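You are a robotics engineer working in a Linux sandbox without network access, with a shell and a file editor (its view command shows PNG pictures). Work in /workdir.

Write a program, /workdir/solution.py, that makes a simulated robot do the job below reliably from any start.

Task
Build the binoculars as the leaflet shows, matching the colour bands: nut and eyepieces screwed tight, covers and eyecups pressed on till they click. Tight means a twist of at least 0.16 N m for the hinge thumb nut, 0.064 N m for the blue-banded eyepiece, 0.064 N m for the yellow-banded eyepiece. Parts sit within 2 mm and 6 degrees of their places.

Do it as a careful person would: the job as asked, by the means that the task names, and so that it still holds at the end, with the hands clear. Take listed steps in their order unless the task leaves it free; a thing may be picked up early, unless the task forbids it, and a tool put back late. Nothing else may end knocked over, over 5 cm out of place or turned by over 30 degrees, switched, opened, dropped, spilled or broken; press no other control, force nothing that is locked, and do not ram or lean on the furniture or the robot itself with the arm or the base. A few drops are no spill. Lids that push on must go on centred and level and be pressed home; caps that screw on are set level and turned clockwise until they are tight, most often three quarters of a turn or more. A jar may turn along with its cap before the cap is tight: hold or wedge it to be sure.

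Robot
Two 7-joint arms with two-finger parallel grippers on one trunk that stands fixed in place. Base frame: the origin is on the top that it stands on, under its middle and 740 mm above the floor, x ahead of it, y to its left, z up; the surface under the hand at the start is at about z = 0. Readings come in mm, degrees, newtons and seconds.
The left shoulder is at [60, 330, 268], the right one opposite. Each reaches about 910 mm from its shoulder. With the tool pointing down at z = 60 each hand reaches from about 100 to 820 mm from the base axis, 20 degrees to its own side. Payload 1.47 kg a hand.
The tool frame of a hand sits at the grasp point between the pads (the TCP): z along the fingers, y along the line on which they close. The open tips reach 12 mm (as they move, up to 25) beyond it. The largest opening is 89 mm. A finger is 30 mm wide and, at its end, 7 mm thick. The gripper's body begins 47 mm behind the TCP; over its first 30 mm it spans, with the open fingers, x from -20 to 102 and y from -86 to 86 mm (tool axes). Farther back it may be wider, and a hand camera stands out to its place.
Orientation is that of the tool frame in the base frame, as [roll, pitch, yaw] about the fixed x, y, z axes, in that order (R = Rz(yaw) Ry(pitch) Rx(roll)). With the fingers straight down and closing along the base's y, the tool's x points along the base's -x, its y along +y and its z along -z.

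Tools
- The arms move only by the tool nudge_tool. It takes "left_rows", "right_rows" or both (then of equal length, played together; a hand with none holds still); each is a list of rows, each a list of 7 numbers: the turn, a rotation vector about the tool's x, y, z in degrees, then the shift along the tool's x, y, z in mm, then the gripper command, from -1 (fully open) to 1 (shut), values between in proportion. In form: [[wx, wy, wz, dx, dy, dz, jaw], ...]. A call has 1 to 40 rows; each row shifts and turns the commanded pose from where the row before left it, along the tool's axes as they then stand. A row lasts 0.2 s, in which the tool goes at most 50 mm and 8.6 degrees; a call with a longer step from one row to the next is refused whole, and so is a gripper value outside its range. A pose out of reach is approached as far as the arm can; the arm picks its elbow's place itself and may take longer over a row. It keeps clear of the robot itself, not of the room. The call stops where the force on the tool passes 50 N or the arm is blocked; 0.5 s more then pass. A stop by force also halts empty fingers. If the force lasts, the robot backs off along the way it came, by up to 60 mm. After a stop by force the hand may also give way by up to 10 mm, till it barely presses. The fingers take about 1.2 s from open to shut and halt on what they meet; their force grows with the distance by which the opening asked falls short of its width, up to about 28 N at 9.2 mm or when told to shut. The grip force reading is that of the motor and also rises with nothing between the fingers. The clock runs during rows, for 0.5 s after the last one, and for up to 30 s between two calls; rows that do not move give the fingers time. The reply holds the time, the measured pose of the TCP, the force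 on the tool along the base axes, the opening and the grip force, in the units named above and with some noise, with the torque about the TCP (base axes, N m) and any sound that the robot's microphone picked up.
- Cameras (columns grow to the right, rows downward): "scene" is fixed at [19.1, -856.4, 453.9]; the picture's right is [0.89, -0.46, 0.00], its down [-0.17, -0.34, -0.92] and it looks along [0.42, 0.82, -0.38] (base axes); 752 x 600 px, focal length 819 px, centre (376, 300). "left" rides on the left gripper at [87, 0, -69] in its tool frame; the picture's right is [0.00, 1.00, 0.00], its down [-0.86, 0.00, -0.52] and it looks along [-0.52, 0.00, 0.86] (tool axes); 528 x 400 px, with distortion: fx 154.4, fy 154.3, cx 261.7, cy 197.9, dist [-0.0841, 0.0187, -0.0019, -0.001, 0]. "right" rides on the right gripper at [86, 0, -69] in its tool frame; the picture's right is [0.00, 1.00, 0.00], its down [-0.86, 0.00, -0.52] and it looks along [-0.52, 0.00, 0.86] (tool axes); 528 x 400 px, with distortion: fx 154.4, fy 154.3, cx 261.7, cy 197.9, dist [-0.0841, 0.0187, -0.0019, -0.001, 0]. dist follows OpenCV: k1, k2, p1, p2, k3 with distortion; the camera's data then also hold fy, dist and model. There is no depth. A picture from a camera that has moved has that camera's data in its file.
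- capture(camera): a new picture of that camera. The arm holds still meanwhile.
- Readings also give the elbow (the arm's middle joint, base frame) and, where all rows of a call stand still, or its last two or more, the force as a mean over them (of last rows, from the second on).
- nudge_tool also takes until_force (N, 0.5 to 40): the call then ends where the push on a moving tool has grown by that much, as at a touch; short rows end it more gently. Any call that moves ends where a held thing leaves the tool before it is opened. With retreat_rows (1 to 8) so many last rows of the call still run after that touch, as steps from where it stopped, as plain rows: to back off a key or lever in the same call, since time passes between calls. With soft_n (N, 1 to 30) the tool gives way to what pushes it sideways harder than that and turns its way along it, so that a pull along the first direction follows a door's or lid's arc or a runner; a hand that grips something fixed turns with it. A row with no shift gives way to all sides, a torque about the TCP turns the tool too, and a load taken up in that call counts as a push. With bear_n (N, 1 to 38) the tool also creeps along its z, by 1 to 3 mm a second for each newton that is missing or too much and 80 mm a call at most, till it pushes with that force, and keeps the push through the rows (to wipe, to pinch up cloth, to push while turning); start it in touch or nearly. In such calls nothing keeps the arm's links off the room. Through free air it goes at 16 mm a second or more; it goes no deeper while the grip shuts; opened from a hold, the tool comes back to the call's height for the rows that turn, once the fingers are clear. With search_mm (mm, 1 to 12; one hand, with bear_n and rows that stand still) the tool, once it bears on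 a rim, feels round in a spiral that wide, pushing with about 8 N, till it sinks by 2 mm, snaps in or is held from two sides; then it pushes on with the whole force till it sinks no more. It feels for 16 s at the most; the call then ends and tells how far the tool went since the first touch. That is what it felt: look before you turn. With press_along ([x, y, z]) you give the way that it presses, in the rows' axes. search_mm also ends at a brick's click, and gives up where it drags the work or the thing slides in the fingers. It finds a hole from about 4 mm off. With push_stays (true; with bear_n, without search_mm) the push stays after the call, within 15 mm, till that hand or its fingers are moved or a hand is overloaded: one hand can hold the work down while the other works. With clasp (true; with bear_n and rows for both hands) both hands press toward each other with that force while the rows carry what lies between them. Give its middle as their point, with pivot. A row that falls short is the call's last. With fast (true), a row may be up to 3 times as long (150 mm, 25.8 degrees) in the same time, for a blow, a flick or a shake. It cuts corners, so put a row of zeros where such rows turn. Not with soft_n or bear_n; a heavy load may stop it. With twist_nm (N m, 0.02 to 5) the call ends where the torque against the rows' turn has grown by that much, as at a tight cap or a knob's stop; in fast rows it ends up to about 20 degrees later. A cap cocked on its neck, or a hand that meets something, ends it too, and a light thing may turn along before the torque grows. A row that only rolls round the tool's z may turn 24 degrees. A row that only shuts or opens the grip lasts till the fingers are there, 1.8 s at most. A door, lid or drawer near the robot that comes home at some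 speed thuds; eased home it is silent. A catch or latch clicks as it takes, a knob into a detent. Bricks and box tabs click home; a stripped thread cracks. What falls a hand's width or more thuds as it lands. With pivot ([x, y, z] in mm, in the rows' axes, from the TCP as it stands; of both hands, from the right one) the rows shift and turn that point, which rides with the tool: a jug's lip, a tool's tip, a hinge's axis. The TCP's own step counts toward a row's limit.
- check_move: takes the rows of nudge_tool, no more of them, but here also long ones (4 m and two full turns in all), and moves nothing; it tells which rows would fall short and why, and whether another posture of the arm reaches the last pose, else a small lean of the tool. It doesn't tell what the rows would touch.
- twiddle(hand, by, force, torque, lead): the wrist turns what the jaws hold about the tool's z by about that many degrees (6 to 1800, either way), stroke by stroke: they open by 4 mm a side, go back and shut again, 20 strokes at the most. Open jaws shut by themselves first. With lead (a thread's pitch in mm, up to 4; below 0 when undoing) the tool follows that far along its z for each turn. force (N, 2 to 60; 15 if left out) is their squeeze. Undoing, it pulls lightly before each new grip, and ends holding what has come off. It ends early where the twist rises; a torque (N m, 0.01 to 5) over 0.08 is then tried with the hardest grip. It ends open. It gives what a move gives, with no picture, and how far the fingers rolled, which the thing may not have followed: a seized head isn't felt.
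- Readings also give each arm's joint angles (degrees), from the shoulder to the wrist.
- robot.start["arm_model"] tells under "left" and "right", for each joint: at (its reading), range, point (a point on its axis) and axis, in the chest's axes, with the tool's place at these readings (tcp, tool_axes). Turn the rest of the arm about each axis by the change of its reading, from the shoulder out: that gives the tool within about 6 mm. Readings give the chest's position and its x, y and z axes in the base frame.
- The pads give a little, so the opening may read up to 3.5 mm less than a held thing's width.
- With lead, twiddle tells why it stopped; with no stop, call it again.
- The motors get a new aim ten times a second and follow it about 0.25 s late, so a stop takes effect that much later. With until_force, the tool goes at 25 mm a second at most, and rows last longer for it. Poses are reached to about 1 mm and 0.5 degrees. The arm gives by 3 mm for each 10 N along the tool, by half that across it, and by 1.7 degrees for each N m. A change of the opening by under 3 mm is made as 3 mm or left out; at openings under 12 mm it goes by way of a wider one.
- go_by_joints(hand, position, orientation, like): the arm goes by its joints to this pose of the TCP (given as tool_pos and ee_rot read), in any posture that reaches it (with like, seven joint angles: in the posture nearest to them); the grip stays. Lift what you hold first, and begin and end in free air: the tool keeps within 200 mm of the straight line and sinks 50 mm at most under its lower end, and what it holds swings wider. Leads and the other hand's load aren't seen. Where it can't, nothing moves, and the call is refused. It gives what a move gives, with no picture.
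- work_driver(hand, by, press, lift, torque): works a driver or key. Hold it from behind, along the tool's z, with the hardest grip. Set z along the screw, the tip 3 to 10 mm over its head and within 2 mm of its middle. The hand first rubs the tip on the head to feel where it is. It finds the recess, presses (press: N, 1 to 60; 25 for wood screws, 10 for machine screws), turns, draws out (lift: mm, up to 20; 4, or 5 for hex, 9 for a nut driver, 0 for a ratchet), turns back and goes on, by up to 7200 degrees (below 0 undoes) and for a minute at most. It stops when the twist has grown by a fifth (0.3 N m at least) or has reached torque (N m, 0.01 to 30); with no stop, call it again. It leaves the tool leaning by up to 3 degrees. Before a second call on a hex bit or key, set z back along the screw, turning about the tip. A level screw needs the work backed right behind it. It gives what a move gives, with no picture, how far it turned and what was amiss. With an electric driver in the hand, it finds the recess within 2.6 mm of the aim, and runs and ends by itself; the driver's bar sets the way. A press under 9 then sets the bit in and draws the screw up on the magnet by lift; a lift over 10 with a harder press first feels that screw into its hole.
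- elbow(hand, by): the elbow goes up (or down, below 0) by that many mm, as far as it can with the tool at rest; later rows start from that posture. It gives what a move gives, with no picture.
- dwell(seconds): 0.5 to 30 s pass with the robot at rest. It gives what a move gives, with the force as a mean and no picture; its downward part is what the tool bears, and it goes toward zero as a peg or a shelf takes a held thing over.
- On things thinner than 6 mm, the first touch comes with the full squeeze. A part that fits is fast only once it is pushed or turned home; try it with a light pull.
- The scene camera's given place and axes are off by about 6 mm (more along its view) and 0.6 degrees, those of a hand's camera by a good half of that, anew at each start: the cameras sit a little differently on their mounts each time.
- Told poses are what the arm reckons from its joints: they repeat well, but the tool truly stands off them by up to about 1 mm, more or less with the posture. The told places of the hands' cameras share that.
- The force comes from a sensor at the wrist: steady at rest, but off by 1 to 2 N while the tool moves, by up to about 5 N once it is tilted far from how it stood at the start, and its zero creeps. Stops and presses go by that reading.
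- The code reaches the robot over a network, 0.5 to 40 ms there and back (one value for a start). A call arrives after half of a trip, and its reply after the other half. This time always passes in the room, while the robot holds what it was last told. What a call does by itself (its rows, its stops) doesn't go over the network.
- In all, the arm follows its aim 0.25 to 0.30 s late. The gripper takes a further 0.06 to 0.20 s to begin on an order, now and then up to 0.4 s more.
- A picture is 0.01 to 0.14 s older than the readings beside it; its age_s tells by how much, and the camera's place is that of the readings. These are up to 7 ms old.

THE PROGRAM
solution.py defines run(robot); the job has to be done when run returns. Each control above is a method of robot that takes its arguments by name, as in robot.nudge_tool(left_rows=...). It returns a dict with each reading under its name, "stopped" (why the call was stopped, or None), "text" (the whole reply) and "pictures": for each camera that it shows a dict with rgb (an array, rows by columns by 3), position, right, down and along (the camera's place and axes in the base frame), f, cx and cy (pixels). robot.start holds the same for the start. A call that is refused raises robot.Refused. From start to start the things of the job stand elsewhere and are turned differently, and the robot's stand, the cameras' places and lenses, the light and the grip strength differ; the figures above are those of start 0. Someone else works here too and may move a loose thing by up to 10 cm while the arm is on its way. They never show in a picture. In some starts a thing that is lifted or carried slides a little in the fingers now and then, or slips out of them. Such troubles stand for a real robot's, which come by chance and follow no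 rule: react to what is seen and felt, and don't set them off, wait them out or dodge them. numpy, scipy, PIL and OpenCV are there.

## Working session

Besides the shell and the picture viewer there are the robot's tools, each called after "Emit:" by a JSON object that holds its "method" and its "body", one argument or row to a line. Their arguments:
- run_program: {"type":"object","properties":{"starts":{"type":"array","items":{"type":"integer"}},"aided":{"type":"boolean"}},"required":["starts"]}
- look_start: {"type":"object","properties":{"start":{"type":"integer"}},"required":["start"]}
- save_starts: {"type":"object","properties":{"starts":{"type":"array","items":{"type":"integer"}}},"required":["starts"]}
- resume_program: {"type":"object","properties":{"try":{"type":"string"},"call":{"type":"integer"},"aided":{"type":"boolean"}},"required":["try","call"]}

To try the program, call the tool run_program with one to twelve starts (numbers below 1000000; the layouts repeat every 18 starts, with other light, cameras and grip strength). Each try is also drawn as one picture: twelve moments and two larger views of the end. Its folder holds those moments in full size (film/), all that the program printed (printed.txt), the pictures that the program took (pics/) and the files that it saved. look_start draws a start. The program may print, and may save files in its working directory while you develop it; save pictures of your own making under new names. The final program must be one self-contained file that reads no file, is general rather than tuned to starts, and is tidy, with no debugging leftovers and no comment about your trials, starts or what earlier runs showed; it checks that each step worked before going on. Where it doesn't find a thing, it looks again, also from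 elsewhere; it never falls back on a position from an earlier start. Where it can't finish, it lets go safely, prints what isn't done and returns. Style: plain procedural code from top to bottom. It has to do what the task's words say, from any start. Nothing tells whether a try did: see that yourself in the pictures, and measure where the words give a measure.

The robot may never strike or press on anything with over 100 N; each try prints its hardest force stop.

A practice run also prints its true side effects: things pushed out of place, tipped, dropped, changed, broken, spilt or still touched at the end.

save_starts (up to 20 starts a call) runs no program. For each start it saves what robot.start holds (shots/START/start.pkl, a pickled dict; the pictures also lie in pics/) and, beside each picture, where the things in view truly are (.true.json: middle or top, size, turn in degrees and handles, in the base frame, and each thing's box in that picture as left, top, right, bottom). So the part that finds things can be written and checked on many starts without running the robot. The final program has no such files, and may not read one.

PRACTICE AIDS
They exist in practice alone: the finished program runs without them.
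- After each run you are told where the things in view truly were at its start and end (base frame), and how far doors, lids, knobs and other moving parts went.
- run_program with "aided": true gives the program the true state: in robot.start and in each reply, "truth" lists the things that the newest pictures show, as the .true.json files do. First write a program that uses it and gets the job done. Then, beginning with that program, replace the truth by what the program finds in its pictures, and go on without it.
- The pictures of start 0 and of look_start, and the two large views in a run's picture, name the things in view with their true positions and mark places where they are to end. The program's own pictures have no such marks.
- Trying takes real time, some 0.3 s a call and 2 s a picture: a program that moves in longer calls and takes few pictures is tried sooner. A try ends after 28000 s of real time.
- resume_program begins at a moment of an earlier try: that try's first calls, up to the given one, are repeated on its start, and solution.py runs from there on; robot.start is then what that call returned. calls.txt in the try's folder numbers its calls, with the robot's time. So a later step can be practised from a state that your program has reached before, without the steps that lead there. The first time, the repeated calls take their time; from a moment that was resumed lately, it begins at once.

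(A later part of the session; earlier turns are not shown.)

```bash
cd /workdir; cat src/a_head.py src/b_arm.py src/g_plan.py
```

```text
"""Builds the binoculars: finds the parts with the hand cameras and fits them in the leaflet's order.

Lengths are in mm and angles in degrees. A hand's attitude is a heading (where its camera side
points on the table), a tilt about the closing line (above 0 raises the camera) and a sideways lean.
"""
import functools
import itertools

import cv2
import numpy as np
from scipy.ndimage import gaussian_filter1d, maximum_filter1d
from scipy.optimize import least_squares
from scipy.spatial.transform import Rotation

SIDE = {"left": 1, "right": -1}
OTHER = {"left": "right", "right": "left"}
UP = np.array([0.0, 0.0, 1.0])
FULL_GAP = 89.0
CAMERA_ON_TOOL = np.array([87.0, 0.0, -69.0])

state = {}


# ---------------------------------------------------------------- geometry

def wrap(angle):
    return (angle + 180) % 360 - 180


def toward(heading):
    return np.array([np.cos(np.radians(heading)), np.sin(np.radians(heading)), 0.0])


def bearing(vector):
    return np.degrees(np.arctan2(vector[1], vector[0]))


def about(axis, angle):
    return Rotation.from_euler(axis, angle, degrees=True).as_matrix()


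def attitude(heading, tilt=0.0, lean=0.0):
    return about("xyz", [180 + lean, -tilt, heading])


def angles_of(axes):
    roll, pitch, yaw = Rotation.from_matrix(axes).as_euler("xyz", degrees=True)
    return yaw, -pitch, wrap(roll - 180)


def unit(vectors):
    return vectors / np.maximum(np.linalg.norm(vectors, axis=-1, keepdims=True), 1e-9)


def dot(a, b):
    return (a * b).sum(-1)


def angle_about(a, b, axis):
    return np.degrees(np.arctan2(dot(np.cross(a, b), axis), dot(a, b)))


# ---------------------------------------------------------------- arms

JOINT_LOW = np.array([-170, -110, -170, 5, -170, -90, -165])
JOINT_HIGH = np.array([170, 112, 170, 172, 170, 172, 165])
ROLL_RANGE = 145
# Balls on the tool that stand for gripper, wrist and camera (x, y, z, radius), and the columns that stand for the two
# shoulders and the parked arm's first link (x, y toward the hand's own side, lowest point, radius).
BALLS = np.array([[0, 0, -90, 56], [0, 0, -247, 36], [75, 0, -85, 20]])
COLUMNS = np.array([[60, 330, 225, 82], [60, -330, 225, 82], [134, -361, 225, 59]])


def shoulder(hand):
    return np.array([60.0, 330.0 * SIDE[hand], 268.0])


def tip_reach(gap):
    """How far the finger tips stand beyond the TCP at this opening."""
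    return np.sqrt(55 ** 2 - (gap / 2 - 9) ** 2) - 30.04


def robot_room(hand, position, axes):
    """About how far the hand and its wrist stay from the shoulders."""
    offsets = (position + BALLS[:, None, :3] @ axes.T) * [1, SIDE[hand], 1] - COLUMNS[:, :3]
    offsets[..., 2] = np.minimum(offsets[..., 2], 0)
    return (np.linalg.norm(offsets, axis=-1) - COLUMNS[:, 3] - BALLS[:, 3:]).min()


def easy_posture(hand, position, axes):
    """The least strained joint angles for a tool pose and their strain, or (None, inf)."""
    sign = -SIDE[hand]
    q7 = np.tile(np.arange(-164, 165, 4.0), 4)
    fold, flip = np.repeat([[1, 1, -1, -1], [1, -1, 1, -1]], len(q7) // 4, axis=1)
    roll, z7 = np.radians(sign * q7)[:, None], axes[:, 2]
    x6 = np.sin(roll) * axes[:, 1] - np.cos(roll) * axes[:, 0]
    span = position - 246.8 * z7 + 76 * x6 - shoulder(hand)
    length, line = np.linalg.norm(span, axis=1), unit(span)
    upper, fore = np.hypot(293, 52.5), np.hypot(342.5, 77.5)
    bend = (length ** 2 - upper ** 2 - fore ** 2) / (2 * upper * fore)
    q4 = np.arccos(np.clip(bend, -1, 1)) + np.arctan2(52.5, 293) + np.arctan2(77.5, 342.5)
    sideways, forward = dot(line, x6), dot(line, z7)
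    lean = (342.5 + 293 * np.cos(q4) + 52.5 * np.sin(q4)) / length / np.maximum(np.hypot(sideways, forward), 1e-9)
    pitch = (np.arctan2(sideways, forward) + fold * np.arccos(np.clip(lean, -1, 1)))[:, None]
    z4 = np.cos(pitch) * z7 + np.sin(pitch) * x6
    x4 = unit(line - dot(line, z4)[:, None] * z4) * np.sign(52.5 * np.cos(q4) - 293 * np.sin(q4) - 77.5)[:, None]
    y4 = np.cross(z4, x4)
    z3 = np.cos(q4)[:, None] * z4 - np.sin(q4)[:, None] * x4
    y2, y6 = unit(np.cross(UP, z3)) * flip[:, None], np.cross(z7, x6)
    joints = np.c_[sign * angle_about(np.array([0.0, 1.0, 0.0]), y2, UP), angle_about(UP, z3, y2),
                   sign * angle_about(y2, y4, z3), np.degrees(q4), sign * angle_about(y4, y6, z4),
                   angle_about(z4, z7, y6), q7]
    joints = joints[(abs(bend) < 1) & (abs(lean) < 1) & np.all((joints > JOINT_LOW) & (joints < JOINT_HIGH), axis=1)]
    if not len(joints):
        return None, np.inf
    margin = np.minimum(joints - JOINT_LOW, JOINT_HIGH - joints)
    swivel = joints[:, 2] * np.minimum(abs(joints[:, 1]) / 15, 1)
    strain = (swivel / 60) ** 2 + (joints[:, 4] / 90) ** 2 + (np.maximum(1 - margin / 20, 0) ** 2).sum(1)
    return joints[np.argmin(strain)], strain.min() + max(1 - robot_room(hand, position, axes) / 35, 0) ** 2


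def command(name, **arguments):
    """Calls the robot, keeps its readings and counts the catches heard to take; a refused call counts as stopped."""
    try:
        reply = getattr(state["robot"], name)(**arguments)
    except state["robot"].Refused as refusal:
        return dict(state["reply"], stopped=str(refusal))
    if "left_tool_pos" in reply and name != "check_move":
        state["reply"] = reply
    heard = " ".join(line for line in reply["text"].splitlines() if line.startswith("heard"))
    state["clicks"] += heard.count("snap") - heard.count("pop")
    return reply


def reading(hand, name):
    return np.array(state["reply"][hand + "_" + name], float)


def wrench(hand):
    return np.r_[reading(hand, "wrist_force"), reading(hand, "moment")]


def tool_pose(hand):
    return reading(hand, "tool_pos"), about("xyz", reading(hand, "ee_rot"))


def turned(axes, spin):
    return axes @ Rotation.from_rotvec(spin, degrees=True).as_matrix()


def spin_between(axes, other_axes):
    return Rotation.from_matrix(axes.T @ other_axes).as_rotvec(degrees=True)


def rows_through(hand, poses):
    return [[*spin_between(axes, next_axes), *axes.T @ (next_position - position)]
            for (position, axes), (next_position, next_axes) in zip([state["aim"][hand]] + poses, poses)]


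def arrived(hand, position, axes):
    now, now_axes = tool_pose(hand)
    return np.linalg.norm(now - position) < 7 and np.linalg.norm(spin_between(now_axes, axes)) < 3


def nudge(hand, rows, **options):
    """Plays rows of six numbers with the jaws as they are; tells whether the hand was stopped or fell short.

    Rows start from the commanded pose, which no reading gives, so it is tracked here and drawn toward the measured one.
    """
    position, axes = state["aim"][hand]
    for row in rows:
        position, axes = position + axes @ row[3:], turned(axes, row[:3])
    reply = command("nudge_tool", **{hand + "_rows": [[*map(float, row), state["jaw"][hand]] for row in rows]}, **options)
    halted = bool(reply["stopped"]) or not arrived(hand, position, axes)
    now, now_axes = tool_pose(hand)
    trust = 0 if halted else 0.75
    state["aim"][hand] = (now + (position - now) * trust * np.exp(-np.linalg.norm(np.array(rows)[:, 3:].sum(0)) / 150),
                          turned(now_axes, trust * spin_between(now_axes, axes)))
    return halted


def follow(hand, poses, step=45.0, rest=0, **options):
    """Moves through the poses in steps that a row can make; tells whether the hand was stopped or fell short."""
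    steps = []
    for (position, axes), (next_position, next_axes) in zip([state["aim"][hand]] + poses, poses):
        shift, spin = next_position - position, spin_between(axes, next_axes)
        count = int(max(np.linalg.norm(shift) / step, np.linalg.norm(spin) / 8.2)) + 1
        steps += [(position + share * shift, turned(axes, share * spin)) for share in np.arange(1, count + 1) / count]
    rows = rows_through(hand, steps + steps[-1:] * rest)
    return any(nudge(hand, rows[first:first + 40], **options) for first in range(0, len(rows), 40))


def feel_to(hand, position, axes, step=4.0, force=4.0):
    """Moves gently; tells whether the hand met something on the way."""
    return follow(hand, [(position, axes)], step=step, until_force=force)


def rise(hand, by, **options):
    position, axes = state["aim"][hand]
    return follow(hand, [(position + by * UP, axes)], step=min(by / 2, 20), **options)


def jaw_for(gap):
    return float(np.clip(1 - 2 * gap / FULL_GAP, -1, 1))


def set_gap(hand, gap):
    state["jaw"][hand] = jaw_for(gap)
    nudge(hand, [np.zeros(6)])


def swing(hand, position, axes, detour):
    """Poses at the table's height, half a row apart, that lead round the shoulder from the tool's place to a pose.

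    They don't bulge out toward the back wall. The detour takes the hand upright through the middle of its reach.
    """
    joints = easy_posture(hand, position, axes)[0]
    knots = []
    for (point, frame), roll in ((state["aim"][hand], reading(hand, "joint angles")[6]),
                                 ((position, axes), 0.0 if joints is None else joints[6])):
        offset = point - shoulder(hand)
        heading, tilt, lean = angles_of(frame)
        twist = roll * SIDE[hand] + wrap(heading - bearing(offset) - roll * SIDE[hand])
        knots.append(np.array([np.hypot(*offset[:2]), bearing(offset), twist, tilt, lean]))
    if detour:
        radius, azimuth, twist = np.mean(knots, axis=0)[:3]
        knots.insert(1, np.array([np.clip(radius, 350, 450), SIDE[hand] * max(SIDE[hand] * azimuth, -50), twist, 0, 0]))
    marks = knots[:1]
    for first, last in zip(knots, knots[1:]):
        change = last - first
        length = np.hypot(change[0], np.radians(change[1]) * max(first[0], last[0]))
        count = int(max(length / 37, np.linalg.norm([change[1] + change[2], *change[3:]]) / 7.9)) + 1
        marks += list(np.linspace(first, last, 2 * count + 1)[1:])
    ahead = max(state["aim"][hand][0][0], position[0], 430) - shoulder(hand)[0]
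    return [(shoulder(hand) * [1, 1, 0] + min(radius, ahead / max(toward(azimuth)[0], 0.1)) * toward(azimuth),
             attitude(azimuth + twist, tilt, lean)) for radius, azimuth, twist, tilt, lean in marks]


def reachable(hand, poses):
    poses = poses[:-4:len(poses) // 30 + 1] + poses[-4:]
    rows = [[*map(float, row), state["jaw"][hand]] for row in rows_through(hand, poses)]
    reply = command("check_move", **{hand + "_rows": rows})
    return not reply.get("stopped") and hand + " hand would fall short" not in reply


def tangled(hand):
    """Tells whether the shoulder is turned back, the elbow has swung far out or the wrist has turned over."""
    joints = reading(hand, "joint angles")
    return joints[0] < -100 or abs(joints[2]) * min(abs(joints[1]) / 15, 1) > 50 or abs(joints[4]) > 60 or joints[5] < 0


# ---------------------------------------------------------------- choosing grips, spots and ways

# How high above a part's foot the finger tips take it for fitting.
TIP_HEIGHT = {"collar": 1.5, "red ring": 1.5, "nut": 2.5, "mounted prism": 10.5, "bare prism": 7, "dioptre ring": 1.5,
              "eyecup": 4, "blue cover": 21, "yellow cover": 21, "blue eyepiece": 22, "yellow eyepiece": 22}
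SPARE_GAP = 12
REST_HEIGHT = 330
WRIST = np.vstack([circle(50, y, -76, -247)[::2, [0, 2, 1]] for y in np.linspace(-105, 105, 15)])
BODY_BLOCKS = ((PLATE, 9.5), ((-32, 32, -78, 78), 60), ((-25, 25, -71, 71), 71), ((-4, 23, -72, 72), 88), (7, PIN_TOP))


def height_map(without=None):
    """How high things stand on each cell of the table."""
    layers = [state["furniture"]] + [top * (outside(shape, MAP - state["body"]) < 0.5) for shape, top in BODY_BLOCKS]
    layers += [(part["place"][2] + extent(part)[2]) * (footprint(part, MAP) < 1)
               for part in state["parts"] + state["fitted"] if part is not without]
    return np.float32(np.max(layers, axis=0))


def widened(heights, by):
    return cv2.dilate(heights, cv2.getStructuringElement(cv2.MORPH_ELLIPSE, (2 * int(by / MAP_STEP) + 1,) * 2))


@functools.cache
def hand_points(width, gap):
    """Points that outline a hand whose fingers move between two openings."""
    tip, half = tip_reach(width), gap / 2
    blocks = [corners(-16, 14.5, width / 2, half + 9, tip - 14, tip, 4), corners(-17, 17, half, half + 19, tip - 50, tip - 14, 9),
              corners(-18, 18, half, half + 36, tip - 64, tip - 46, 10), corners(-18, 18, 40, 60 + 0.36 * gap, -95, tip - 62, 14),
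              corners(-24, 24, 0, 58, -150, -45, 18), corners(24, 106, 0, 21, -120, -54, 20),
              corners(-74, -24, 0, 22, -140, -86, 22), corners(-48, 48, 0, 48, -300, -140, 30)]
    return np.vstack(blocks + [block * [1, -1, 1] for block in blocks])


def clearance(points, position, axes, heights):
    """How far the lowest of some points on the tool, or of the wrist that hangs under a tilted one, stands above things."""
    world = position + (np.vstack([points, WRIST]) if axes[2, 0] > 0.35 else points) @ axes.T
    cells = np.clip(np.round((world[:, :2] - MAP[0, 0, :2]) / MAP_STEP).astype(int), 0, np.array(heights.shape) - 1)
    return (world[:, 2] - heights[cells[:, 0], cells[:, 1]]).min()


def way_over(hand, position, axes, points, without=None):
    """A low way that clears everything, is easy on the arm and ends over the given pose."""
    heights = np.maximum(widened(height_map(without), 12), 48)
    ways = []
    for detour in (False, True):
        poses = swing(hand, position, axes, detour)
        needed = np.array([14 - clearance(points, *pose, heights) for pose in poses])
        lowest = max(needed[-1], position[2])
        needed = maximum_filter1d(needed, 3)
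        needed[[0, -1]] = np.maximum(needed[[0, -1]], [state["aim"][hand][0][2], lowest])
        count = np.arange(len(poses))
        levels = np.max(needed - 12 * abs(count - count[:, None]), axis=1)
        way = [(place + level * UP, frame) for (place, frame), level in zip(poses, levels)][::2]
        strain = max([0.6] + [easy_posture(hand, *pose)[1] for pose in way[1:-1]])
        ways.append((strain + 0.15 * detour, way + [(poses[-1][0] + lowest * UP, axes)]))
    return min(ways, key=lambda way: way[0])[1]


def empty_way(hand, position, axes):
    gap = round(float(reading(hand, "finger_gap")))
    return way_over(hand, position, axes, hand_points(gap, gap))


def fly(hand, way, rest=0):
    """Follows a way, and feels on to its end if the hand falls a little short; tells whether it got there."""
    return not follow(hand, way, rest=rest) or np.linalg.norm(tool_pose(hand)[0] - way[-1][0]) < 35 and not feel_to(hand, *way[-1])


def get_clear(hand):
    """Lifts a hand high over everything, by the first of some gentle ways that its arm can make."""
    now, axes = tool_pose(hand)
    outward = 90 * unit((now - shoulder(hand)) * [1, 1, 0])
    ways = [[(now + 50 * UP + drift / 6, axes), (now + max(REST_HEIGHT - now[2], 50) * UP + drift, frame)]
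            for frame in (attitude(angles_of(axes)[0]), axes)
            for drift in (0 * UP, outward, -outward, 90 * toward(0), 90 * toward(60 * SIDE[hand]))]
    follow(hand, next((way for way in ways if reachable(hand, way)), ways[0]), step=10, until_force=8)


def rest_pose(hand, side):
    """A high pose to one side of the shoulder, in which the arm can change its posture with the hand all but still."""
    return shoulder(hand) * [1, 1, 0] + 470 * toward(60 * side) + REST_HEIGHT * UP, attitude(60 * side)


def go_to_rest(hand, side):
    if arrived(hand, *rest_pose(hand, side)):
        return True
    way = empty_way(hand, *rest_pose(hand, side))
    return reachable(hand, way) and not follow(hand, way)


def park(hand, tuck):
    """Takes a hand to its side of the table, its shoulder turned back by an angle; tells whether it is out of the way.

    An arm that is wound up too far for that unwinds in the rest pose on its other side.
    """
    for attempt in range(4):
        side = next((side for side in (SIDE[hand], -SIDE[hand]) if go_to_rest(hand, side)), 0)
        if not side:
            get_clear(hand)
            if attempt == 0 or tool_pose(hand)[0][2] < REST_HEIGHT - 20:
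                continue
            side = 1 if tool_pose(hand)[0][1] > shoulder(hand)[1] else -1
        position, axes = rest_pose(hand, side)
        posture = easy_posture(hand, position, axes)[0] + np.array([-1, 0, 1, 0, 0, 0, 0]) * tuck * (side == SIDE[hand])
        if abs(reading(hand, "joint angles") - posture).max() > 25:
            command("go_by_joints", hand=hand, position=position.tolist(), orientation=[180, 0, 60 * side], like=posture.tolist())
            state["aim"][hand] = tool_pose(hand)
        if side == SIDE[hand] and abs(reading(hand, "joint angles") - posture).max() <= 25:
            break
    return tool_pose(hand)[0][1] * SIDE[hand] > 500


def surroundings(without):
    """Height maps with growing margins round everything but one part, the robot's own pillars included."""
    heights = height_map(without)
    for at, radius, top in PILLARS:
        heights[outside(radius, MAP - at) < 0] = top
    return [widened(heights, margin) for margin in (0, 2, 6, 14)]


def pose_cost(hand, position, axes, points, maps):
    """Low for a tool pose with an easy arm and room to spare; inf where it would touch or can't be reached."""
    if clearance(points, position, axes, maps[0]) < 0.4:
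        return np.inf
    strain = easy_posture(hand, position, axes)[1]
    cramped = sum(weight * (clearance(points, position, axes, heights) < 0.4) for weight, heights in zip((2, 0.8, 0.3), maps[1:]))
    return strain + cramped if strain < 1.6 else np.inf


def grip_width(part, turn):
    return extent(part)[1 if is_round(part) or turn % 180 == 0 else 0]


def grip_on(part, turn, tilt, lean, tips, offset):
    """A grip turned from the part's heading, its lowest finger corner this high, set off toward its camera side."""
    heading = part["heading"] + turn
    axes, width = attitude(heading, tilt, lean), grip_width(part, turn)
    tip, outer = tip_reach(width), (width + SPARE_GAP) / 2 + 9
    depth = np.max(corners(-16, 14.5, -outer, outer, tip, tip) @ -axes[2])
    pad = axes @ [-8 * np.clip(tilt / 20, -1, 1), 0, tip - 6]
    return {"position": part["place"] + offset * toward(heading) - pad * [1, 1, 0] + (tips + depth) * UP, "axes": axes,
            "width": width, "gap": width + SPARE_GAP, "spec": (turn, tilt, lean, tips, offset)}


def shove_on(part, turn, tilt, lean, tips, course):
    """The pose from which shut fingers push a part along the table, the hand turned from their course."""
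    axes, ahead = attitude(course + turn, tilt, lean), toward(course)
    length, width, height = extent(part)
    rear = length / 2 if is_round(part) else abs(toward(course - part["heading"])) @ [length / 2, width / 2, 0]
    points = hand_points(0, 0) @ axes.T
    lift = tips - points[:, 2].min()
    lead = np.max(points[points[:, 2] + lift < height + 3] @ ahead)
    aside = np.cross(UP, ahead) * (np.cross(UP, ahead) @ axes[:, 2]) * tip_reach(0)
    return {"position": part["place"] - (rear + 4 + lead) * ahead - aside + lift * UP, "axes": axes, "ahead": ahead,
            "width": 0, "gap": 0, "spec": (turn, tilt, lean, tips, course)}


def replanned(grip):
    """The grip's pose for the place at which its part is now known to be."""
    return (shove_on if grip["purpose"] == "shove" else grip_on)(grip["part"], *grip["spec"])


def open_points(grip):
    return hand_points(grip["width"], grip["gap"])


def grip_specs(part, purpose):
    """The grips that serve a purpose: to seat a part, to turn it toward upright or only to move it."""
    kind, tall = part["kind"], extent(part)[2]
    turns = range(0, 360, 15) if is_round(part) else (0, 180) if kind == "bare prism" else (0, 90, 180, 270)
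    if purpose == "turn" and part["pitch"] == TIPPED:
        return [(0, tilt, 0, 24, -5) for tilt in (-25, -10, 5)]
    if purpose == "turn":
        return [(0, -30, 0, 13, -3) if "cover" in kind else (0, -30, 0, 2.6, 9) if "eyepiece" in kind else (0, -30, 0, 1.5, 6)]
    if purpose == "move":
        tips = (15, 30) if tall > 40 else (12,) if tall > 30 else (1.5,) if tall < 14 else (1.5, 5 if kind == "bare prism" else tall / 2)
        leans = (0, 12, -12, 20, -20) if "prism" in kind else (0, 12, -12)
        specs = itertools.product(turns[::1 + is_round(part)], (0, 15, -15, 30, -30, 45, 60), leans, tips, (0, 7, -7))
        return [spec for spec in specs if not (part["pitch"] and spec[0] % 180 and (spec[2] or spec[4] or part["pitch"] == TIPPED))
                and spec[3] + (grip_width(part, spec[0]) + 15) * np.sin(np.radians(abs(spec[2]))) < tall - 5.5]
    if kind == "mounted prism":
        return list(itertools.product((90, 270), [0], [0], [TIP_HEIGHT[kind]], (6, -6)))
    return [(turn, 0, 0, TIP_HEIGHT[kind], 0) for turn in ((90, 270) if "cover" in kind else turns)]


def seat_attitudes(hand, kind, spec, seat):
    """Strain and axes, easiest first, of the attitudes in which a hand can fit a part that it holds so."""
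    point = state["body"] + seat + 40 * UP
    headings = (90, -90)
    if "cover" in kind:
        headings = [spec[0]]
    elif kind == "mounted prism":
        headings = [-90 * np.sign(spec[4] * seat[1])]
    elif kind in THREADS:
        headings = [bearing(point - shoulder(hand)) + ROLL_RANGE]
    strains = sorted((easy_posture(hand, point, attitude(heading))[1], heading) for heading in headings)
    return [(strain, attitude(heading + state["pin"][hand][1])) for strain, heading in strains if strain < 1.2]


def good_grips(part, purpose, seat, maps, plain=False):
    """The grips that can be made on a part for a purpose, each with its cost; plain ones neither lean nor are set off."""
    grips = []
    for spec, hand in itertools.product(grip_specs(part, purpose), SIDE):
        if plain and (spec[2] or spec[4]):
            continue
        grip = dict(grip_on(part, *spec), hand=hand, purpose=purpose, part=part)
        cost = pose_cost(hand, grip["position"], grip["axes"], open_points(grip), maps)
        if cost < np.inf and purpose == "seat":
            cost += min([strain for strain, _ in seat_attitudes(hand, part["kind"], spec, seat)], default=np.inf)
        if purpose == "move":
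            cost += 2 + abs(spec[1]) / 40 + (spec[2] / 16) ** 2 + abs(spec[4]) / 20 + 1.5 * (grip["width"] > 65)
        if cost < np.inf:
            grips.append(dict(grip, cost=cost + np.linalg.norm(grip["position"] - shoulder(hand)) / 1500))
    return grips


def next_purpose(part):
    return "turn" if part["pitch"] else "seat"


def good_shoves(part, seat, maps):
    """The ways to push a cramped part to where it can be gripped, each with its cost."""
    shoves, tall = [], extent(part)[2]
    courses = list(range(0, 360, 45)) + [round(part["heading"] + turn) for turn in (0, 90, 180, 270) if not is_round(part)]
    for course, stroke in itertools.product(courses, (45, 80, 115)):
        ahead, askew = toward(course), abs(toward(course - part["heading"])) * (not is_round(part))
        path = [dict(part, place=part["place"] + share * stroke * ahead) for share in (0.25, 0.5, 0.75, 1)]
        risky = part["pitch"] and "cover" not in part["kind"] and askew[1] > 0.25 or path[-1]["place"][0] < 55
        if risky or any(maps[0][footprint(there, MAP) < margin].any() for there, margin in zip(path, (-3, -3, -2, 1))):
            continue
        grips = good_grips(path[-1], next_purpose(part), seat, maps) + good_grips(path[-1], "move", seat, maps, plain=True)
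        then = min([grip["cost"] for grip in grips], default=np.inf)
        specs = itertools.product((0, 90, 180, 270), (0, 15, -15, 30, -30, 45), (0, 15, -15, 28, -28), (2, 11)[:1 + (tall > 17)])
        for spec in specs if then < 3.2 else ():
            shove = dict(shove_on(part, *spec, course), purpose="shove", part=part, stroke=stroke)
            for hand in SIDE if shove["axes"][:, 2] @ ahead > (0.2 if tall > 30 else -0.3) else ():
                cost = 0
                for share in (0, 1, 0.5):
                    if cost < np.inf:
                        cost = max(cost, pose_cost(hand, shove["position"] + share * stroke * ahead, shove["axes"], open_points(shove), maps))
                cost += (2.3 + then / 5 + stroke / 400 + askew.prod() + (abs(spec[1]) + abs(spec[2])) / 100 + spec[3] / 40
                         + 0.2 * (spec[0] % 180 == 0) + np.linalg.norm(shove["position"] - shoulder(hand)) / 1500)
                if cost < np.inf:
                    shoves.append(dict(shove, hand=hand, cost=cost))
    return shoves


def grips_in_order(kind, seat, failed):
    """All grips on the loose parts of a kind, best first; moving and shoving come in where the others are poor."""
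    def cost(grip):
        return grip["cost"] + sum(0.15 * (old["hand"] == grip["hand"]) + 0.2 * (old["purpose"] == grip["purpose"])
                                  + 0.4 * (old["spec"] == grip["spec"]) for old in failed)
    parts = [(part, surroundings(part)) for part in state["parts"] if part["kind"] == kind]
    grips = []
    for stage, limit in enumerate((2.2, 3.3, np.inf)):
        for part, maps in parts:
            grips += good_shoves(part, seat, maps) if stage == 2 else good_grips(part, (next_purpose(part), "move")[stage], seat, maps)
        grips.sort(key=cost)
        while grips and cost(grips[0]) < limit:
            yield grips.pop(0)


def free_spots(grip, seat):
    """Yields tool poses that set a held part down on a new spot where its next grip is easy, with the part as it then is."""
    hand, part = grip["hand"], grip["part"]
    pitch = part["pitch"] if grip["purpose"] != "turn" else LYING if part["pitch"] == TIPPED else STANDING
    tilt = grip["spec"][1] + part["pitch"] - pitch
    maps, (origin, own_axes) = surroundings(part), grip["held"]
    room = cv2.distanceTransform(np.uint8(maps[0] == 0), cv2.DIST_L2, 5)[::10, ::10] * MAP_STEP
    places = MAP[::10, ::10]
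    usable = (room > max(extent(part)[:2]) / 2 + 35) & (outside(WORK_RADIUS - 60, places - state["body"]) < 0) & (places[..., 0] > 150)
    for kind, place in state["spots"]:
        usable &= (kind != part["kind"]) | (outside(60, places - place) > 0)
    radius = np.linalg.norm((places - shoulder(hand))[..., :2], axis=-1)
    effort = (abs(radius - 400 - 1.7 * max(tilt, 0)) + np.linalg.norm(places - part["place"], axis=-1) / 3
              + 3 * np.maximum(110 - room, 0) + np.maximum(220 - places[..., 0], 0))
    for twists in ((0, 30, -30, 55, -55), (80, -80, 105, -105, 135, -135)):
        for place in places[usable][np.argsort(effort[usable])][:250]:
            for twist in twists:
                axes = attitude(bearing(place - shoulder(hand)) + twist, tilt)
                there = dict(part, place=place, pitch=pitch, roll=part["roll"] * (pitch > 0),
                             heading=bearing(axes @ own_axes[:, 2 * (pitch > 0)]))
                position = part_pose(there)[0] - axes @ origin
                position[2] = max(position[2], -(open_points(grip) @ axes[2]).min())
                if (pose_cost(hand, position + UP, axes, open_points(grip), maps) < 0.7
                        and easy_posture(hand, position + 90 * UP, axes)[1] < 0.8
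                        and any(grip["cost"] < 1.2 for grip in good_grips(there, next_purpose(there), seat, maps))):
                    yield position, axes, there
                    break
```

```bash
cd /workdir; cat src/h_take.py src/i_fit.py
```

```text
# ---------------------------------------------------------------- looking round

# Camera places over the left half of the table, and the hand's heading there; the right hand mirrors them.
SURVEY = ((170, 150, 195), (240, 440, 240), (350, 280, 225), (400, 400, 350), (410, 120, 0), (290, 130, 20), (270, -20, 330))
BODY_VIEWS = ((90, 0, 200), (0, 25, 215), (270, 0, 200), (180, -25, 215))


def view_from(hand, eye, heading, rest=0):
    axes = attitude(heading)
    position = eye - axes @ CAMERA_ON_TOOL
    follow(hand, empty_way(hand, position, axes) + [(position, axes)], rest=rest)
    return aim(take_view(hand))


def nearest_hand_first():
    return sorted(SIDE, key=lambda hand: abs(tool_pose(hand)[0][1]))


def make_ready(hand):
    """Gives a hand the table to itself; tells whether the other one is out of its way."""
    alone = park(OTHER[hand], tuck=52)
    if tangled(hand) and alone:
        park(hand, tuck=0)
    return alone


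def look_round(attempt):
    """Views of the whole table; each attempt looks from somewhat different places."""
    shift = 25 * toward(120 * attempt) * (attempt > 0) + (280 + 15 * (attempt % 2)) * UP
    views = []
    for hand in nearest_hand_first():
        if tool_pose(hand)[0][2] < 200:
            get_clear(hand)
        if make_ready(hand):
            set_gap(hand, FULL_GAP)
            views += [view_from(hand, shift + [x, y * SIDE[hand], 0], heading * SIDE[hand]) for x, y, heading in SURVEY]
    return views


def calibrate(hand, views):
    make_ready(hand)
    for turn in (0, 20, -20):
        close = [view_from(hand, state["body"] + [0, y * SIDE[hand], z], (heading + turn) * SIDE[hand], rest=3)
                 for heading, y, z in BODY_VIEWS]
        if fit_mount(hand, close, views):
            return True
    return False


def take_stock(views):
    """Lists the loose parts that are still needed and maps what else stands on the table."""
    maps = {height: top_map(views, height, tall_things()) for height in (LOW_MAP, HIGH_MAP)}
    wanted = [kind for kind, _, _ in STEPS[len(state["fitted"]):]]
    views = [with_slopes(view) for view in views]
    state["parts"] = [sharpen(part, views) for part in find_parts({height: maps[height][0] for height in maps}, wanted)]
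    state["furniture"] = find_furniture(*maps[LOW_MAP])


def get_bearings():
    """Finds the stand, the leaflet and the parts, and lets each arm measure the body for itself."""
    for attempt in range(3):
        views = look_round(attempt)
        if find_stand_and_leaflet(views) and all(calibrate(hand, views) for hand in nearest_hand_first()):
            find_stand_and_leaflet(views)
            state["body"] = np.mean([place for place, _ in state["pin"].values()], axis=0) * [1, 1, 0]
            take_stock(views)
            return True
    return False


# ---------------------------------------------------------------- taking and putting down

def lookout(grip):
    """The pose over a grip from which the camera sees the part well: steeply, and a bare prism from its side.

    Where the arm has no room for that, the hand looks from a little behind and above the grip itself.
    """
    part, (heading, tilt, _) = grip["part"], angles_of(grip["axes"])
    position = part["place"] + (extent(part)[2] + 85) * UP
    choices = [(0, position, attitude(heading, min(tilt, 0)))]
    if part["kind"] == "bare prism":
        choices = [(0.3 * (abs(side) != 90), position, attitude(part["heading"] + side)) for side in (90, -90, 55, -55, 125, -125)]
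    choices.append((0.6, position - 20 * UP - 70 * grip["axes"][:, 2] * [1, 1, 0], grip["axes"]))
    return min(choices, key=lambda choice: choice[0] + easy_posture(grip["hand"], *choice[1:])[1])[1:]


def choose_grip(kind, seat, failed):
    """The best grip that the arm can reach; those much like one that it couldn't are passed over."""
    blocked = []
    for grip in grips_in_order(kind, seat, failed):
        if any(old["hand"] == grip["hand"] and np.linalg.norm(old["position"] - grip["position"]) < 15
               and np.linalg.norm(spin_between(old["axes"], grip["axes"])) < 10 for old in blocked):
            continue
        way = [(grip["position"] + height * UP, grip["axes"]) for height in (90, 45, 0)]
        if grip["purpose"] == "shove":
            way.append((grip["position"] + grip["stroke"] * grip["ahead"], grip["axes"]))
        if make_ready(grip["hand"]) and reachable(grip["hand"], way_over(grip["hand"], *lookout(grip), open_points(grip)) + way):
            return grip
        blocked.append(grip)
        if len(blocked) > 80:
            break
    return None


def close_view(grip):
    part = grip["part"]
    return with_slopes(take_view(grip["hand"]), [other for other in state["parts"]
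                                                 if other is not part and footprint(other, part["place"]) < 90])


def look_at(grip):
    """Measures the part anew from close by; tells whether it is there."""
    hand, part = grip["hand"], grip["part"]
    set_gap(hand, grip["gap"])
    if not fly(hand, way_over(hand, *lookout(grip), open_points(grip)), rest=2):
        return False
    grip.update(view=close_view(grip), pitch=part["pitch"])
    part.update(identify(part, [grip["view"]], 20))
    seen = part["support"] > (0.18 if part["kind"] == "bare prism" else 0.32)
    if not seen:
        state["misses"].append((part["kind"], part["place"]))
    return seen


def outdated(grip):
    """Tells whether the part has turned out to be too far from where and how the grip was planned."""
    now = replanned(grip)
    return (np.linalg.norm(now["position"] - grip["position"]) > 8 or np.linalg.norm(spin_between(now["axes"], grip["axes"])) > 15
            or grip["part"]["pitch"] != grip["pitch"])


def shut_gap(grip):
    """The opening to ask for when gripping: soft rubber is only squeezed a little."""
    return grip["width"] - 10 if grip["part"]["kind"] == "eyecup" else 0


def loaded(grip):
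    """Tells whether the jaws are shut on something."""
    return reading(grip["hand"], "finger_gap") > 4 and reading(grip["hand"], "grasp_force") > 2.5


def holds(grip):
    """Tells whether the jaws are shut on something as wide as the part."""
    excess = reading(grip["hand"], "finger_gap") - grip["width"]
    return loaded(grip) and (-10 if shut_gap(grip) else -4.5) < excess < 2.5 + abs(grip["spec"][2]) / 2


def close_on(grip):
    set_gap(grip["hand"], shut_gap(grip))
    return holds(grip)


def let_go(grip):
    """Opens the jaws and lifts the hand till its fingers are clear of the part."""
    hand = grip["hand"]
    set_gap(hand, grip["gap"])
    nudge(hand, [np.r_[0, 0, 0, step * state["aim"][hand][1][2]] for step in (3, 7, 15, 15, 15)])


def shove(grip):
    """Pushes a part along the table with the shut fingers; tells whether it got well on."""
    grip.update(replanned(grip))
    hand, position, axes, ahead = (grip[key] for key in ("hand", "position", "axes", "ahead"))
    if not fly(hand, way_over(hand, position, axes, open_points(grip))):
        return False
    if not feel_to(hand, position, axes):
        feel_to(hand, position + (grip["stroke"] + 4) * ahead, axes, force=5)
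    gone = (tool_pose(hand)[0] - position) @ ahead - 4
    grip["part"]["place"] = grip["part"]["place"] + max(gone, 0) * ahead
    position = state["aim"][hand][0] - 4 * ahead * (gone > 0)
    follow(hand, [(position, axes), (position + (extent(grip["part"])[2] + 25) * UP, axes)], step=15)
    return gone > 15


def take(grip):
    """Looks at the part once more from just above and grips it; tells whether it is in the hand."""
    hand, part = grip["hand"], grip["part"]
    grip.update(replanned(grip))
    hover, support = max(extent(part)[2] - grip["spec"][3], 0) + 18, part["support"]
    if (not fly(hand, way_over(hand, grip["position"], grip["axes"], open_points(grip)))
            or feel_to(hand, grip["position"] + hover * UP, grip["axes"], step=10)):
        return False
    part.update(measure(part, [grip["view"], close_view(grip)], 2.5, 4))
    grip.update(replanned(grip))
    if part["support"] < 0.65 * support or feel_to(hand, grip["position"] + (hover - 12) * UP, grip["axes"]):
        return False
    feel_to(hand, grip["position"], grip["axes"], step=3)
    if tool_pose(hand)[0][2] > grip["position"][2] + 2.5 or not close_on(grip):
        let_go(grip)
        return False
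    grip["held"] = seat_in_hand(grip)
    return True


def seat_in_hand(grip):
    """Origin and axes of a freshly gripped part in the tool's frame: the jaws have centred and squared it."""
    part, (position, axes) = grip["part"], tool_pose(grip["hand"])
    if grip["spec"][2]:
        upright = grip_on(part, *grip["spec"][:2], 0, *grip["spec"][3:])
        position, axes = upright["position"] + abs(grip["spec"][2]) / 3 * UP, upright["axes"]
    heading = angles_of(axes)[0]
    place = part["place"] + toward(heading + 90) * (toward(heading + 90) @ (position - part["place"]))
    origin, own_axes = part_pose(dict(part, place=place, heading=heading - grip["spec"][0]))
    return axes.T @ (origin + state["pin"][grip["hand"]][0][2] * UP - position), axes.T @ own_axes


def loaded_way(grip, position, axes):
    length, width, height = SIZES[grip["part"]["kind"]]
    origin, own_axes = grip["held"]
    box = corners(-length / 2, length / 2, -width / 2, width / 2, 0, height, 12)
    points = np.vstack([hand_points(grip["width"], grip["width"]), origin + box @ own_axes.T])
    return way_over(grip["hand"], position, axes, points, grip["part"])


def carry_over(grip, position, axes):
    """Carries the held part till it hangs over a pose that the arm can reach; tells whether it got there."""
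    hand, way = grip["hand"], loaded_way(grip, position, axes)
    lift = way[0][0][2] - tool_pose(hand)[0][2]
    if not reachable(hand, way + [(position, axes)]) or lift > 8 and rise(hand, min(lift, 15)):
        return False
    return not follow(hand, way, rest=2) and loaded(grip)


def put_down(grip, seat):
    """Sets the held part down on a free spot, else where it was; tells whether the list of parts has its place."""
    hand, part = grip["hand"], grip["part"]
    spots = itertools.chain(itertools.islice(free_spots(grip, seat), 0, 90, 3), [(grip["position"], grip["axes"], part)])
    for position, axes, there in spots:
        if carry_over(grip, position, axes):
            if not feel_to(hand, position + 11 * UP, axes):
                feel_to(hand, position - 8 * UP, axes, step=1, force=2.5)
            if tool_pose(hand)[0][2] < position[2] + 18 and loaded(grip):
                in_order, grip["moved"] = holds(grip), there is not part
                let_go(grip)
                part.update(there)
                state["spots"].append((part["kind"], part["place"]))
                return in_order
            rise(hand, 60)
        if not loaded(grip):
            return False
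    position, axes = tool_pose(hand)
    feel_to(hand, position * [1, 1, 0], axes, step=2, force=2.5)
    let_go(grip)
    return False


# ---------------------------------------------------------------- fitting the parts

# In the leaflet's order: the kind, where its foot comes to rest by the hinge pin, and the height at which it enters.
STEPS = [("collar", (0, 0, 72), 105), ("red ring", (0, 0, 86), 105), ("nut", (0, 0, 103.3), 105),
         ("mounted prism", (-1.2, 35.8, 63), 89), ("mounted prism", (-1.2, -35.8, 63), 89),
         ("bare prism", (9, 45.8, 83), 88), ("bare prism", (9, -45.8, 83), 88),
         ("blue cover", (0, 46, 59.2), 104), ("yellow cover", (0, -46, 59.2), 104),
         ("blue eyepiece", (-11, 36, 123), 129), ("yellow eyepiece", (-11, -36, 123), 129),
         ("dioptre ring", (-11, 36, 129), 146), ("dioptre ring", (-11, -36, 129), 146),
         ("eyecup", (-11, 36, 141), 146), ("eyecup", (-11, -36, 141), 146)]
# How far above its seat a part may seem to rest, having slid in the fingers, without being caught on a rim.
SLACK = {"collar": 12, "red ring": 12, "nut": 1.1, "mounted prism": 3.8, "bare prism": 1.7, "blue cover": 20, "yellow cover": 20,
         "blue eyepiece": 6.3, "yellow eyepiece": 6.3, "dioptre ring": 7, "eyecup": 1.8}
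# Where the finger tips rest on a fitted part: x and z from its seat, their opening, and the hand's heading or its opposite.
TOPS = {"collar": (0, 14, 13, 90), "red ring": (0, 10, 16, 90), "nut": (0, 6.7, 14, 90), "mounted prism": (-15, 20, 0, 90),
        "bare prism": (0, 20, 0, 90), "blue cover": (0, 52, 45, 41), "yellow cover": (0, 52, 45, -41),
        "blue eyepiece": (0, 23, 14, 90), "yellow eyepiece": (0, 23, 14, 90), "dioptre ring": (0, 9, 28, 90), "eyecup": (0, 18, 24, 90)}
SEARCH = ([np.zeros(3)] + [0.9 * toward(angle) for angle in (225, 345, 105, 165, 285, 45)]
          + [1.7 * toward(225 + 108 * k) for k in range(10)])


def seat_point(hand, seat):
    place, turn = state["pin"][hand]
    return place + about("z", turn) @ seat


def has_catch(kind):
    return "cover" in kind or kind == "eyecup"


def travel(kind):
    return THREADS[kind][1] if kind in THREADS else 0


def feel_in(grip, position, axes, depth):
    """Lowers the held part into its seat, trying beside where it catches on a rim; tells whether it got in."""
    hand, slack = grip["hand"], SLACK[grip["part"]["kind"]]
    if feel_to(hand, position + (depth + 4) * UP, axes):
        return False
    for offset, next_offset in zip(SEARCH, SEARCH[1:] + SEARCH[:1]):
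        touched = feel_to(hand, position + offset - 4 * UP, axes, step=1, force=2.5)
        touch = tool_pose(hand)[0]
        if not holds(grip) or not slack < touch[2] - position[2] < depth + 5:
            return touched and holds(grip) and touch[2] - position[2] < slack
        if feel_to(hand, touch + 9 * UP, axes, step=1.5, force=2.5):
            return False
        follow(hand, [((position + next_offset) * [1, 1, 0] + (touch[2] + 9) * UP, axes)], rest=1)
    return False


def give_way(hand, seat, zero):
    """The sideways shift, in the tool's axes, that eases the tilting load on the cover's catch under a seat."""
    load, (position, axes) = wrench(hand) - zero, tool_pose(hand)
    lever = position - seat_point(hand, [0, 46 * np.sign(seat[1]), 58])
    sideways = np.cross(1000 * load[3:] + np.cross(lever, load[:3]), UP) / lever[2]
    return axes.T @ np.clip(sideways / 3.3, -1, 1)


def tighten(hand, tight, zero):
    """Turns on in small steps while the twist stays up; tells whether it came well over what counts as tight."""
    twists = []
    while len(twists) < 4 or len(twists) < 12 and twists[-1] > 0.6 * tight:
        nudge(hand, [[0, 0, 2, 0, 0, 0]])
        twists.append((wrench(hand) - zero)[5])
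        if twists[-1] > tight + max(0.4 * tight, 0.035):
            return True
    return np.mean(twists[-4:]) > tight + 0.02


def screw_tight(grip, seat, zero):
    """Turns the held part clockwise stroke by stroke, following it down its thread; tells whether it came tight."""
    hand, (lead, travel_in, step, tight) = grip["hand"], THREADS[grip["part"]["kind"]]
    start, rolled = tool_pose(hand)[0], 0.0
    for _ in range(60):
        if lead * rolled / 360 > travel_in + 2 * lead:
            break
        room = reading(hand, "joint angles")[6] * SIDE[hand] + ROLL_RANGE
        if room < 30:
            set_gap(hand, grip["width"] + 9)
            nudge(hand, [[0, 0, -(2 * ROLL_RANGE - room) / 13, 0, 0, 0]] * 13)
            follow(hand, [(start - min(lead * rolled / 360, travel_in) * UP, attitude(angles_of(tool_pose(hand)[1])[0]))])
            zero = wrench(hand)
            if not close_on(grip):
                return False
            continue
        depths = np.minimum(lead * (rolled + step * np.arange(min(int(room / step), 12) + 1)) / 360, travel_in)
        rows = [np.r_[0, 0, 0, give_way(hand, seat, zero)]] + [[0, 0, step, 0, 0, sink] for sink in np.diff(depths)]
        resisted = nudge(hand, rows, twist_nm=max(tight / 2, 0.05))
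        rolled += room - reading(hand, "joint angles")[6] * SIDE[hand] - ROLL_RANGE
        if (resisted or (wrench(hand) - zero)[5] > tight) and tighten(hand, tight, zero):
            return True
    return False


def push(hand, seat, force, clicks):
    """Pushes down in stages, up to a force or till so many catches have taken, and eases off the way it came."""
    zero, shifts = wrench(hand), []
    while len(shifts) < 24 and (wrench(hand) - zero)[2] < force and state["clicks"] < clicks:
        down = min(2.0, (force + 2 - (wrench(hand) - zero)[2]) / 3.3)
        shifts.append(np.r_[0, 0, 0, give_way(hand, seat, zero) + [0, 0, down]])
        nudge(hand, [shifts[-1] / 2] * 2)
    if shifts:
        nudge(hand, [-0.8 * shift for shift in shifts[::-1]])
        state["aim"][hand] = tool_pose(hand)


def touch_top(hand, kind, seat):
    """Rests the finger tips on the top of a part in its seat; gives how much higher than a fitted one it stands."""
    x, z, gap, heading = TOPS[kind]
    position = seat_point(hand, seat + [x, 0, z]) + tip_reach(gap) * UP
    axes = attitude(min((heading, heading + 180), key=lambda side: easy_posture(hand, position, attitude(side))[1]
                        + abs(wrap(side - angles_of(tool_pose(hand)[1])[0])) / 360))
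    set_gap(hand, gap)
    way = empty_way(hand, position + 24 * UP, axes)
    if reachable(hand, way) and not follow(hand, way) and not feel_to(hand, position + 5 * UP, axes, step=3):
        feel_to(hand, position - 6 * UP, axes, step=1, force=2.5)
    return tool_pose(hand)[0][2] - position[2]


def back_off(hand):
    position, axes = tool_pose(hand)
    for _ in range(2):
        if not follow(hand, [(position + 3 * UP, axes), (position + 45 * UP, axes)], step=15):
            break


def press_home(hand, kind, seat, clicks):
    """Feels a part's top and, while a click is missing, presses on it; gives how much too high it stood."""
    for _ in range(3):
        height = touch_top(hand, kind, seat)
        if abs(height) < 4:
            push(hand, seat, 40, clicks)
        back_off(hand)
        if state["clicks"] >= clicks or abs(height) >= 4:
            break
    return height


def grip_again(grip, position, axes):
    hand = grip["hand"]
    set_gap(hand, grip["gap"])
    if not follow(hand, empty_way(hand, position + 45 * UP, axes)) and not feel_to(hand, position, axes, step=3) and close_on(grip):
        return True
    let_go(grip)
    return False


def comes_off(grip, clear):
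    """Pulls the held part lightly upward, past the height at which it is clear of its seat; tells whether it followed."""
    position, axes = tool_pose(grip["hand"])
    return not feel_to(grip["hand"], position + max(clear - position[2], 10) * UP, axes, step=1.5, force=2.5) and loaded(grip)


def fit_held(grip, seat, entry):
    """Brings the held part to its seat, fastens it and feels how it stands; tells whether it is fitted.

    A part that isn't right is taken off again if it is loose, and else fastened once more.
    """
    hand, kind, depth = grip["hand"], grip["part"]["kind"], entry - seat[2]
    for _, axes in seat_attitudes(hand, kind, grip["spec"], seat):
        position = seat_point(hand, seat) - axes @ grip["held"][0]
        if holds(grip):
            there = carry_over(grip, position, axes)
            if there or not loaded(grip) and outside(20, tool_pose(hand)[0] - position) < 0:
                break
    else:
        return False
    zero, clicks = wrench(hand), state["clicks"] + has_catch(kind)
    seated = holds(grip) and feel_in(grip, position, axes, depth)
    for attempt in range(3):
        if not seated and loaded(grip) and comes_off(grip, position[2] + depth + 4):
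            return False
        tight = kind not in THREADS or holds(grip) and screw_tight(grip, seat, zero)
        if seated and has_catch(kind) and tool_pose(hand)[0][2] < position[2] + 3:
            push(hand, seat, 18 if "cover" in kind else 5, clicks)
        let_go(grip)
        height = press_home(hand, kind, seat, clicks)
        if tight and abs(height) < 2.2 and (state["clicks"] >= clicks or not has_catch(kind) or attempt == 2):
            return True
        if attempt == 2 or height < -4 or not grip_again(grip, position + (height - travel(kind)) * UP, axes):
            return False
        seated = False


def do_step(kind, seat, entry):
    """Fits a part of this kind, shoving, moving or turning it first where needed; tells whether it is in place."""
    failed, looks, changes = [], 0, 0
    for _ in range(26):
        grip = choose_grip(kind, seat, failed)
        seen = grip is not None and look_at(grip)
        changes = changes + 1 if seen and outdated(grip) else 0
        if changes in (1, 2):
            continue
        known = False
        if seen and not changes and grip["purpose"] == "shove":
            known = grip["moved"] = shove(grip)
        elif seen and not changes and take(grip):
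            if grip["purpose"] == "seat" and fit_held(grip, seat, entry):
                state["parts"] = [part for part in state["parts"] if part is not grip["part"]]
                state["fitted"].append({"kind": kind, "place": state["body"] + seat - travel(kind) * UP, "pitch": STANDING, "roll": 0,
                                        "heading": 90 * (kind == "bare prism"), "hand": grip["hand"]})
                return True
            known = loaded(grip) and put_down(grip, seat)
        if grip and not (known and grip["moved"] and grip["purpose"] != "seat"):
            failed.append(grip)
        if not known:
            looks, changes = looks + 1, 0
            if looks > 7:
                break
            take_stock(look_round(looks))
    return False


def all_catches_hold():
    """Where a catch was heard to spring open, presses on the eyecups, and so on the covers under them, once more."""
    catches = sum(has_catch(kind) for kind, _, _ in STEPS)
    for part, (kind, seat, _) in list(zip(state["fitted"], STEPS))[::-1]:
        if kind == "eyecup" and state["clicks"] < catches and make_ready(part["hand"]):
            press_home(part["hand"], kind, np.array(seat), catches)
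    return state["clicks"] >= catches


def run(robot):
    state.update(robot=robot, reply=robot.start, jaw=dict.fromkeys(SIDE, -1.0), mount_error=dict.fromkeys(SIDE, np.zeros(6)),
                 body=np.zeros(3), pin={}, parts=[], fitted=[], misses=[], spots=[], clicks=0,
                 furniture=np.clip(2.4 * (MAP[..., 0] - 390), 140, 272))
    state.update(aim={hand: tool_pose(hand) for hand in SIDE}, mount={hand: nominal_mount(hand) for hand in SIDE})
    if get_bearings():
        for kind, seat, entry in STEPS:
            if not do_step(kind, np.array(seat, float), entry):
                break
    missing = [kind + " not fitted" for kind, _, _ in STEPS[len(state["fitted"]):]]
    if not missing and not all_catches_hold():
        missing = ["a cover or an eyecup not heard to click"]
    for hand in nearest_hand_first():
        park(hand, tuck=0)
    print("Not done: " + ", ".join(missing) if missing else "The binoculars are built.")
```

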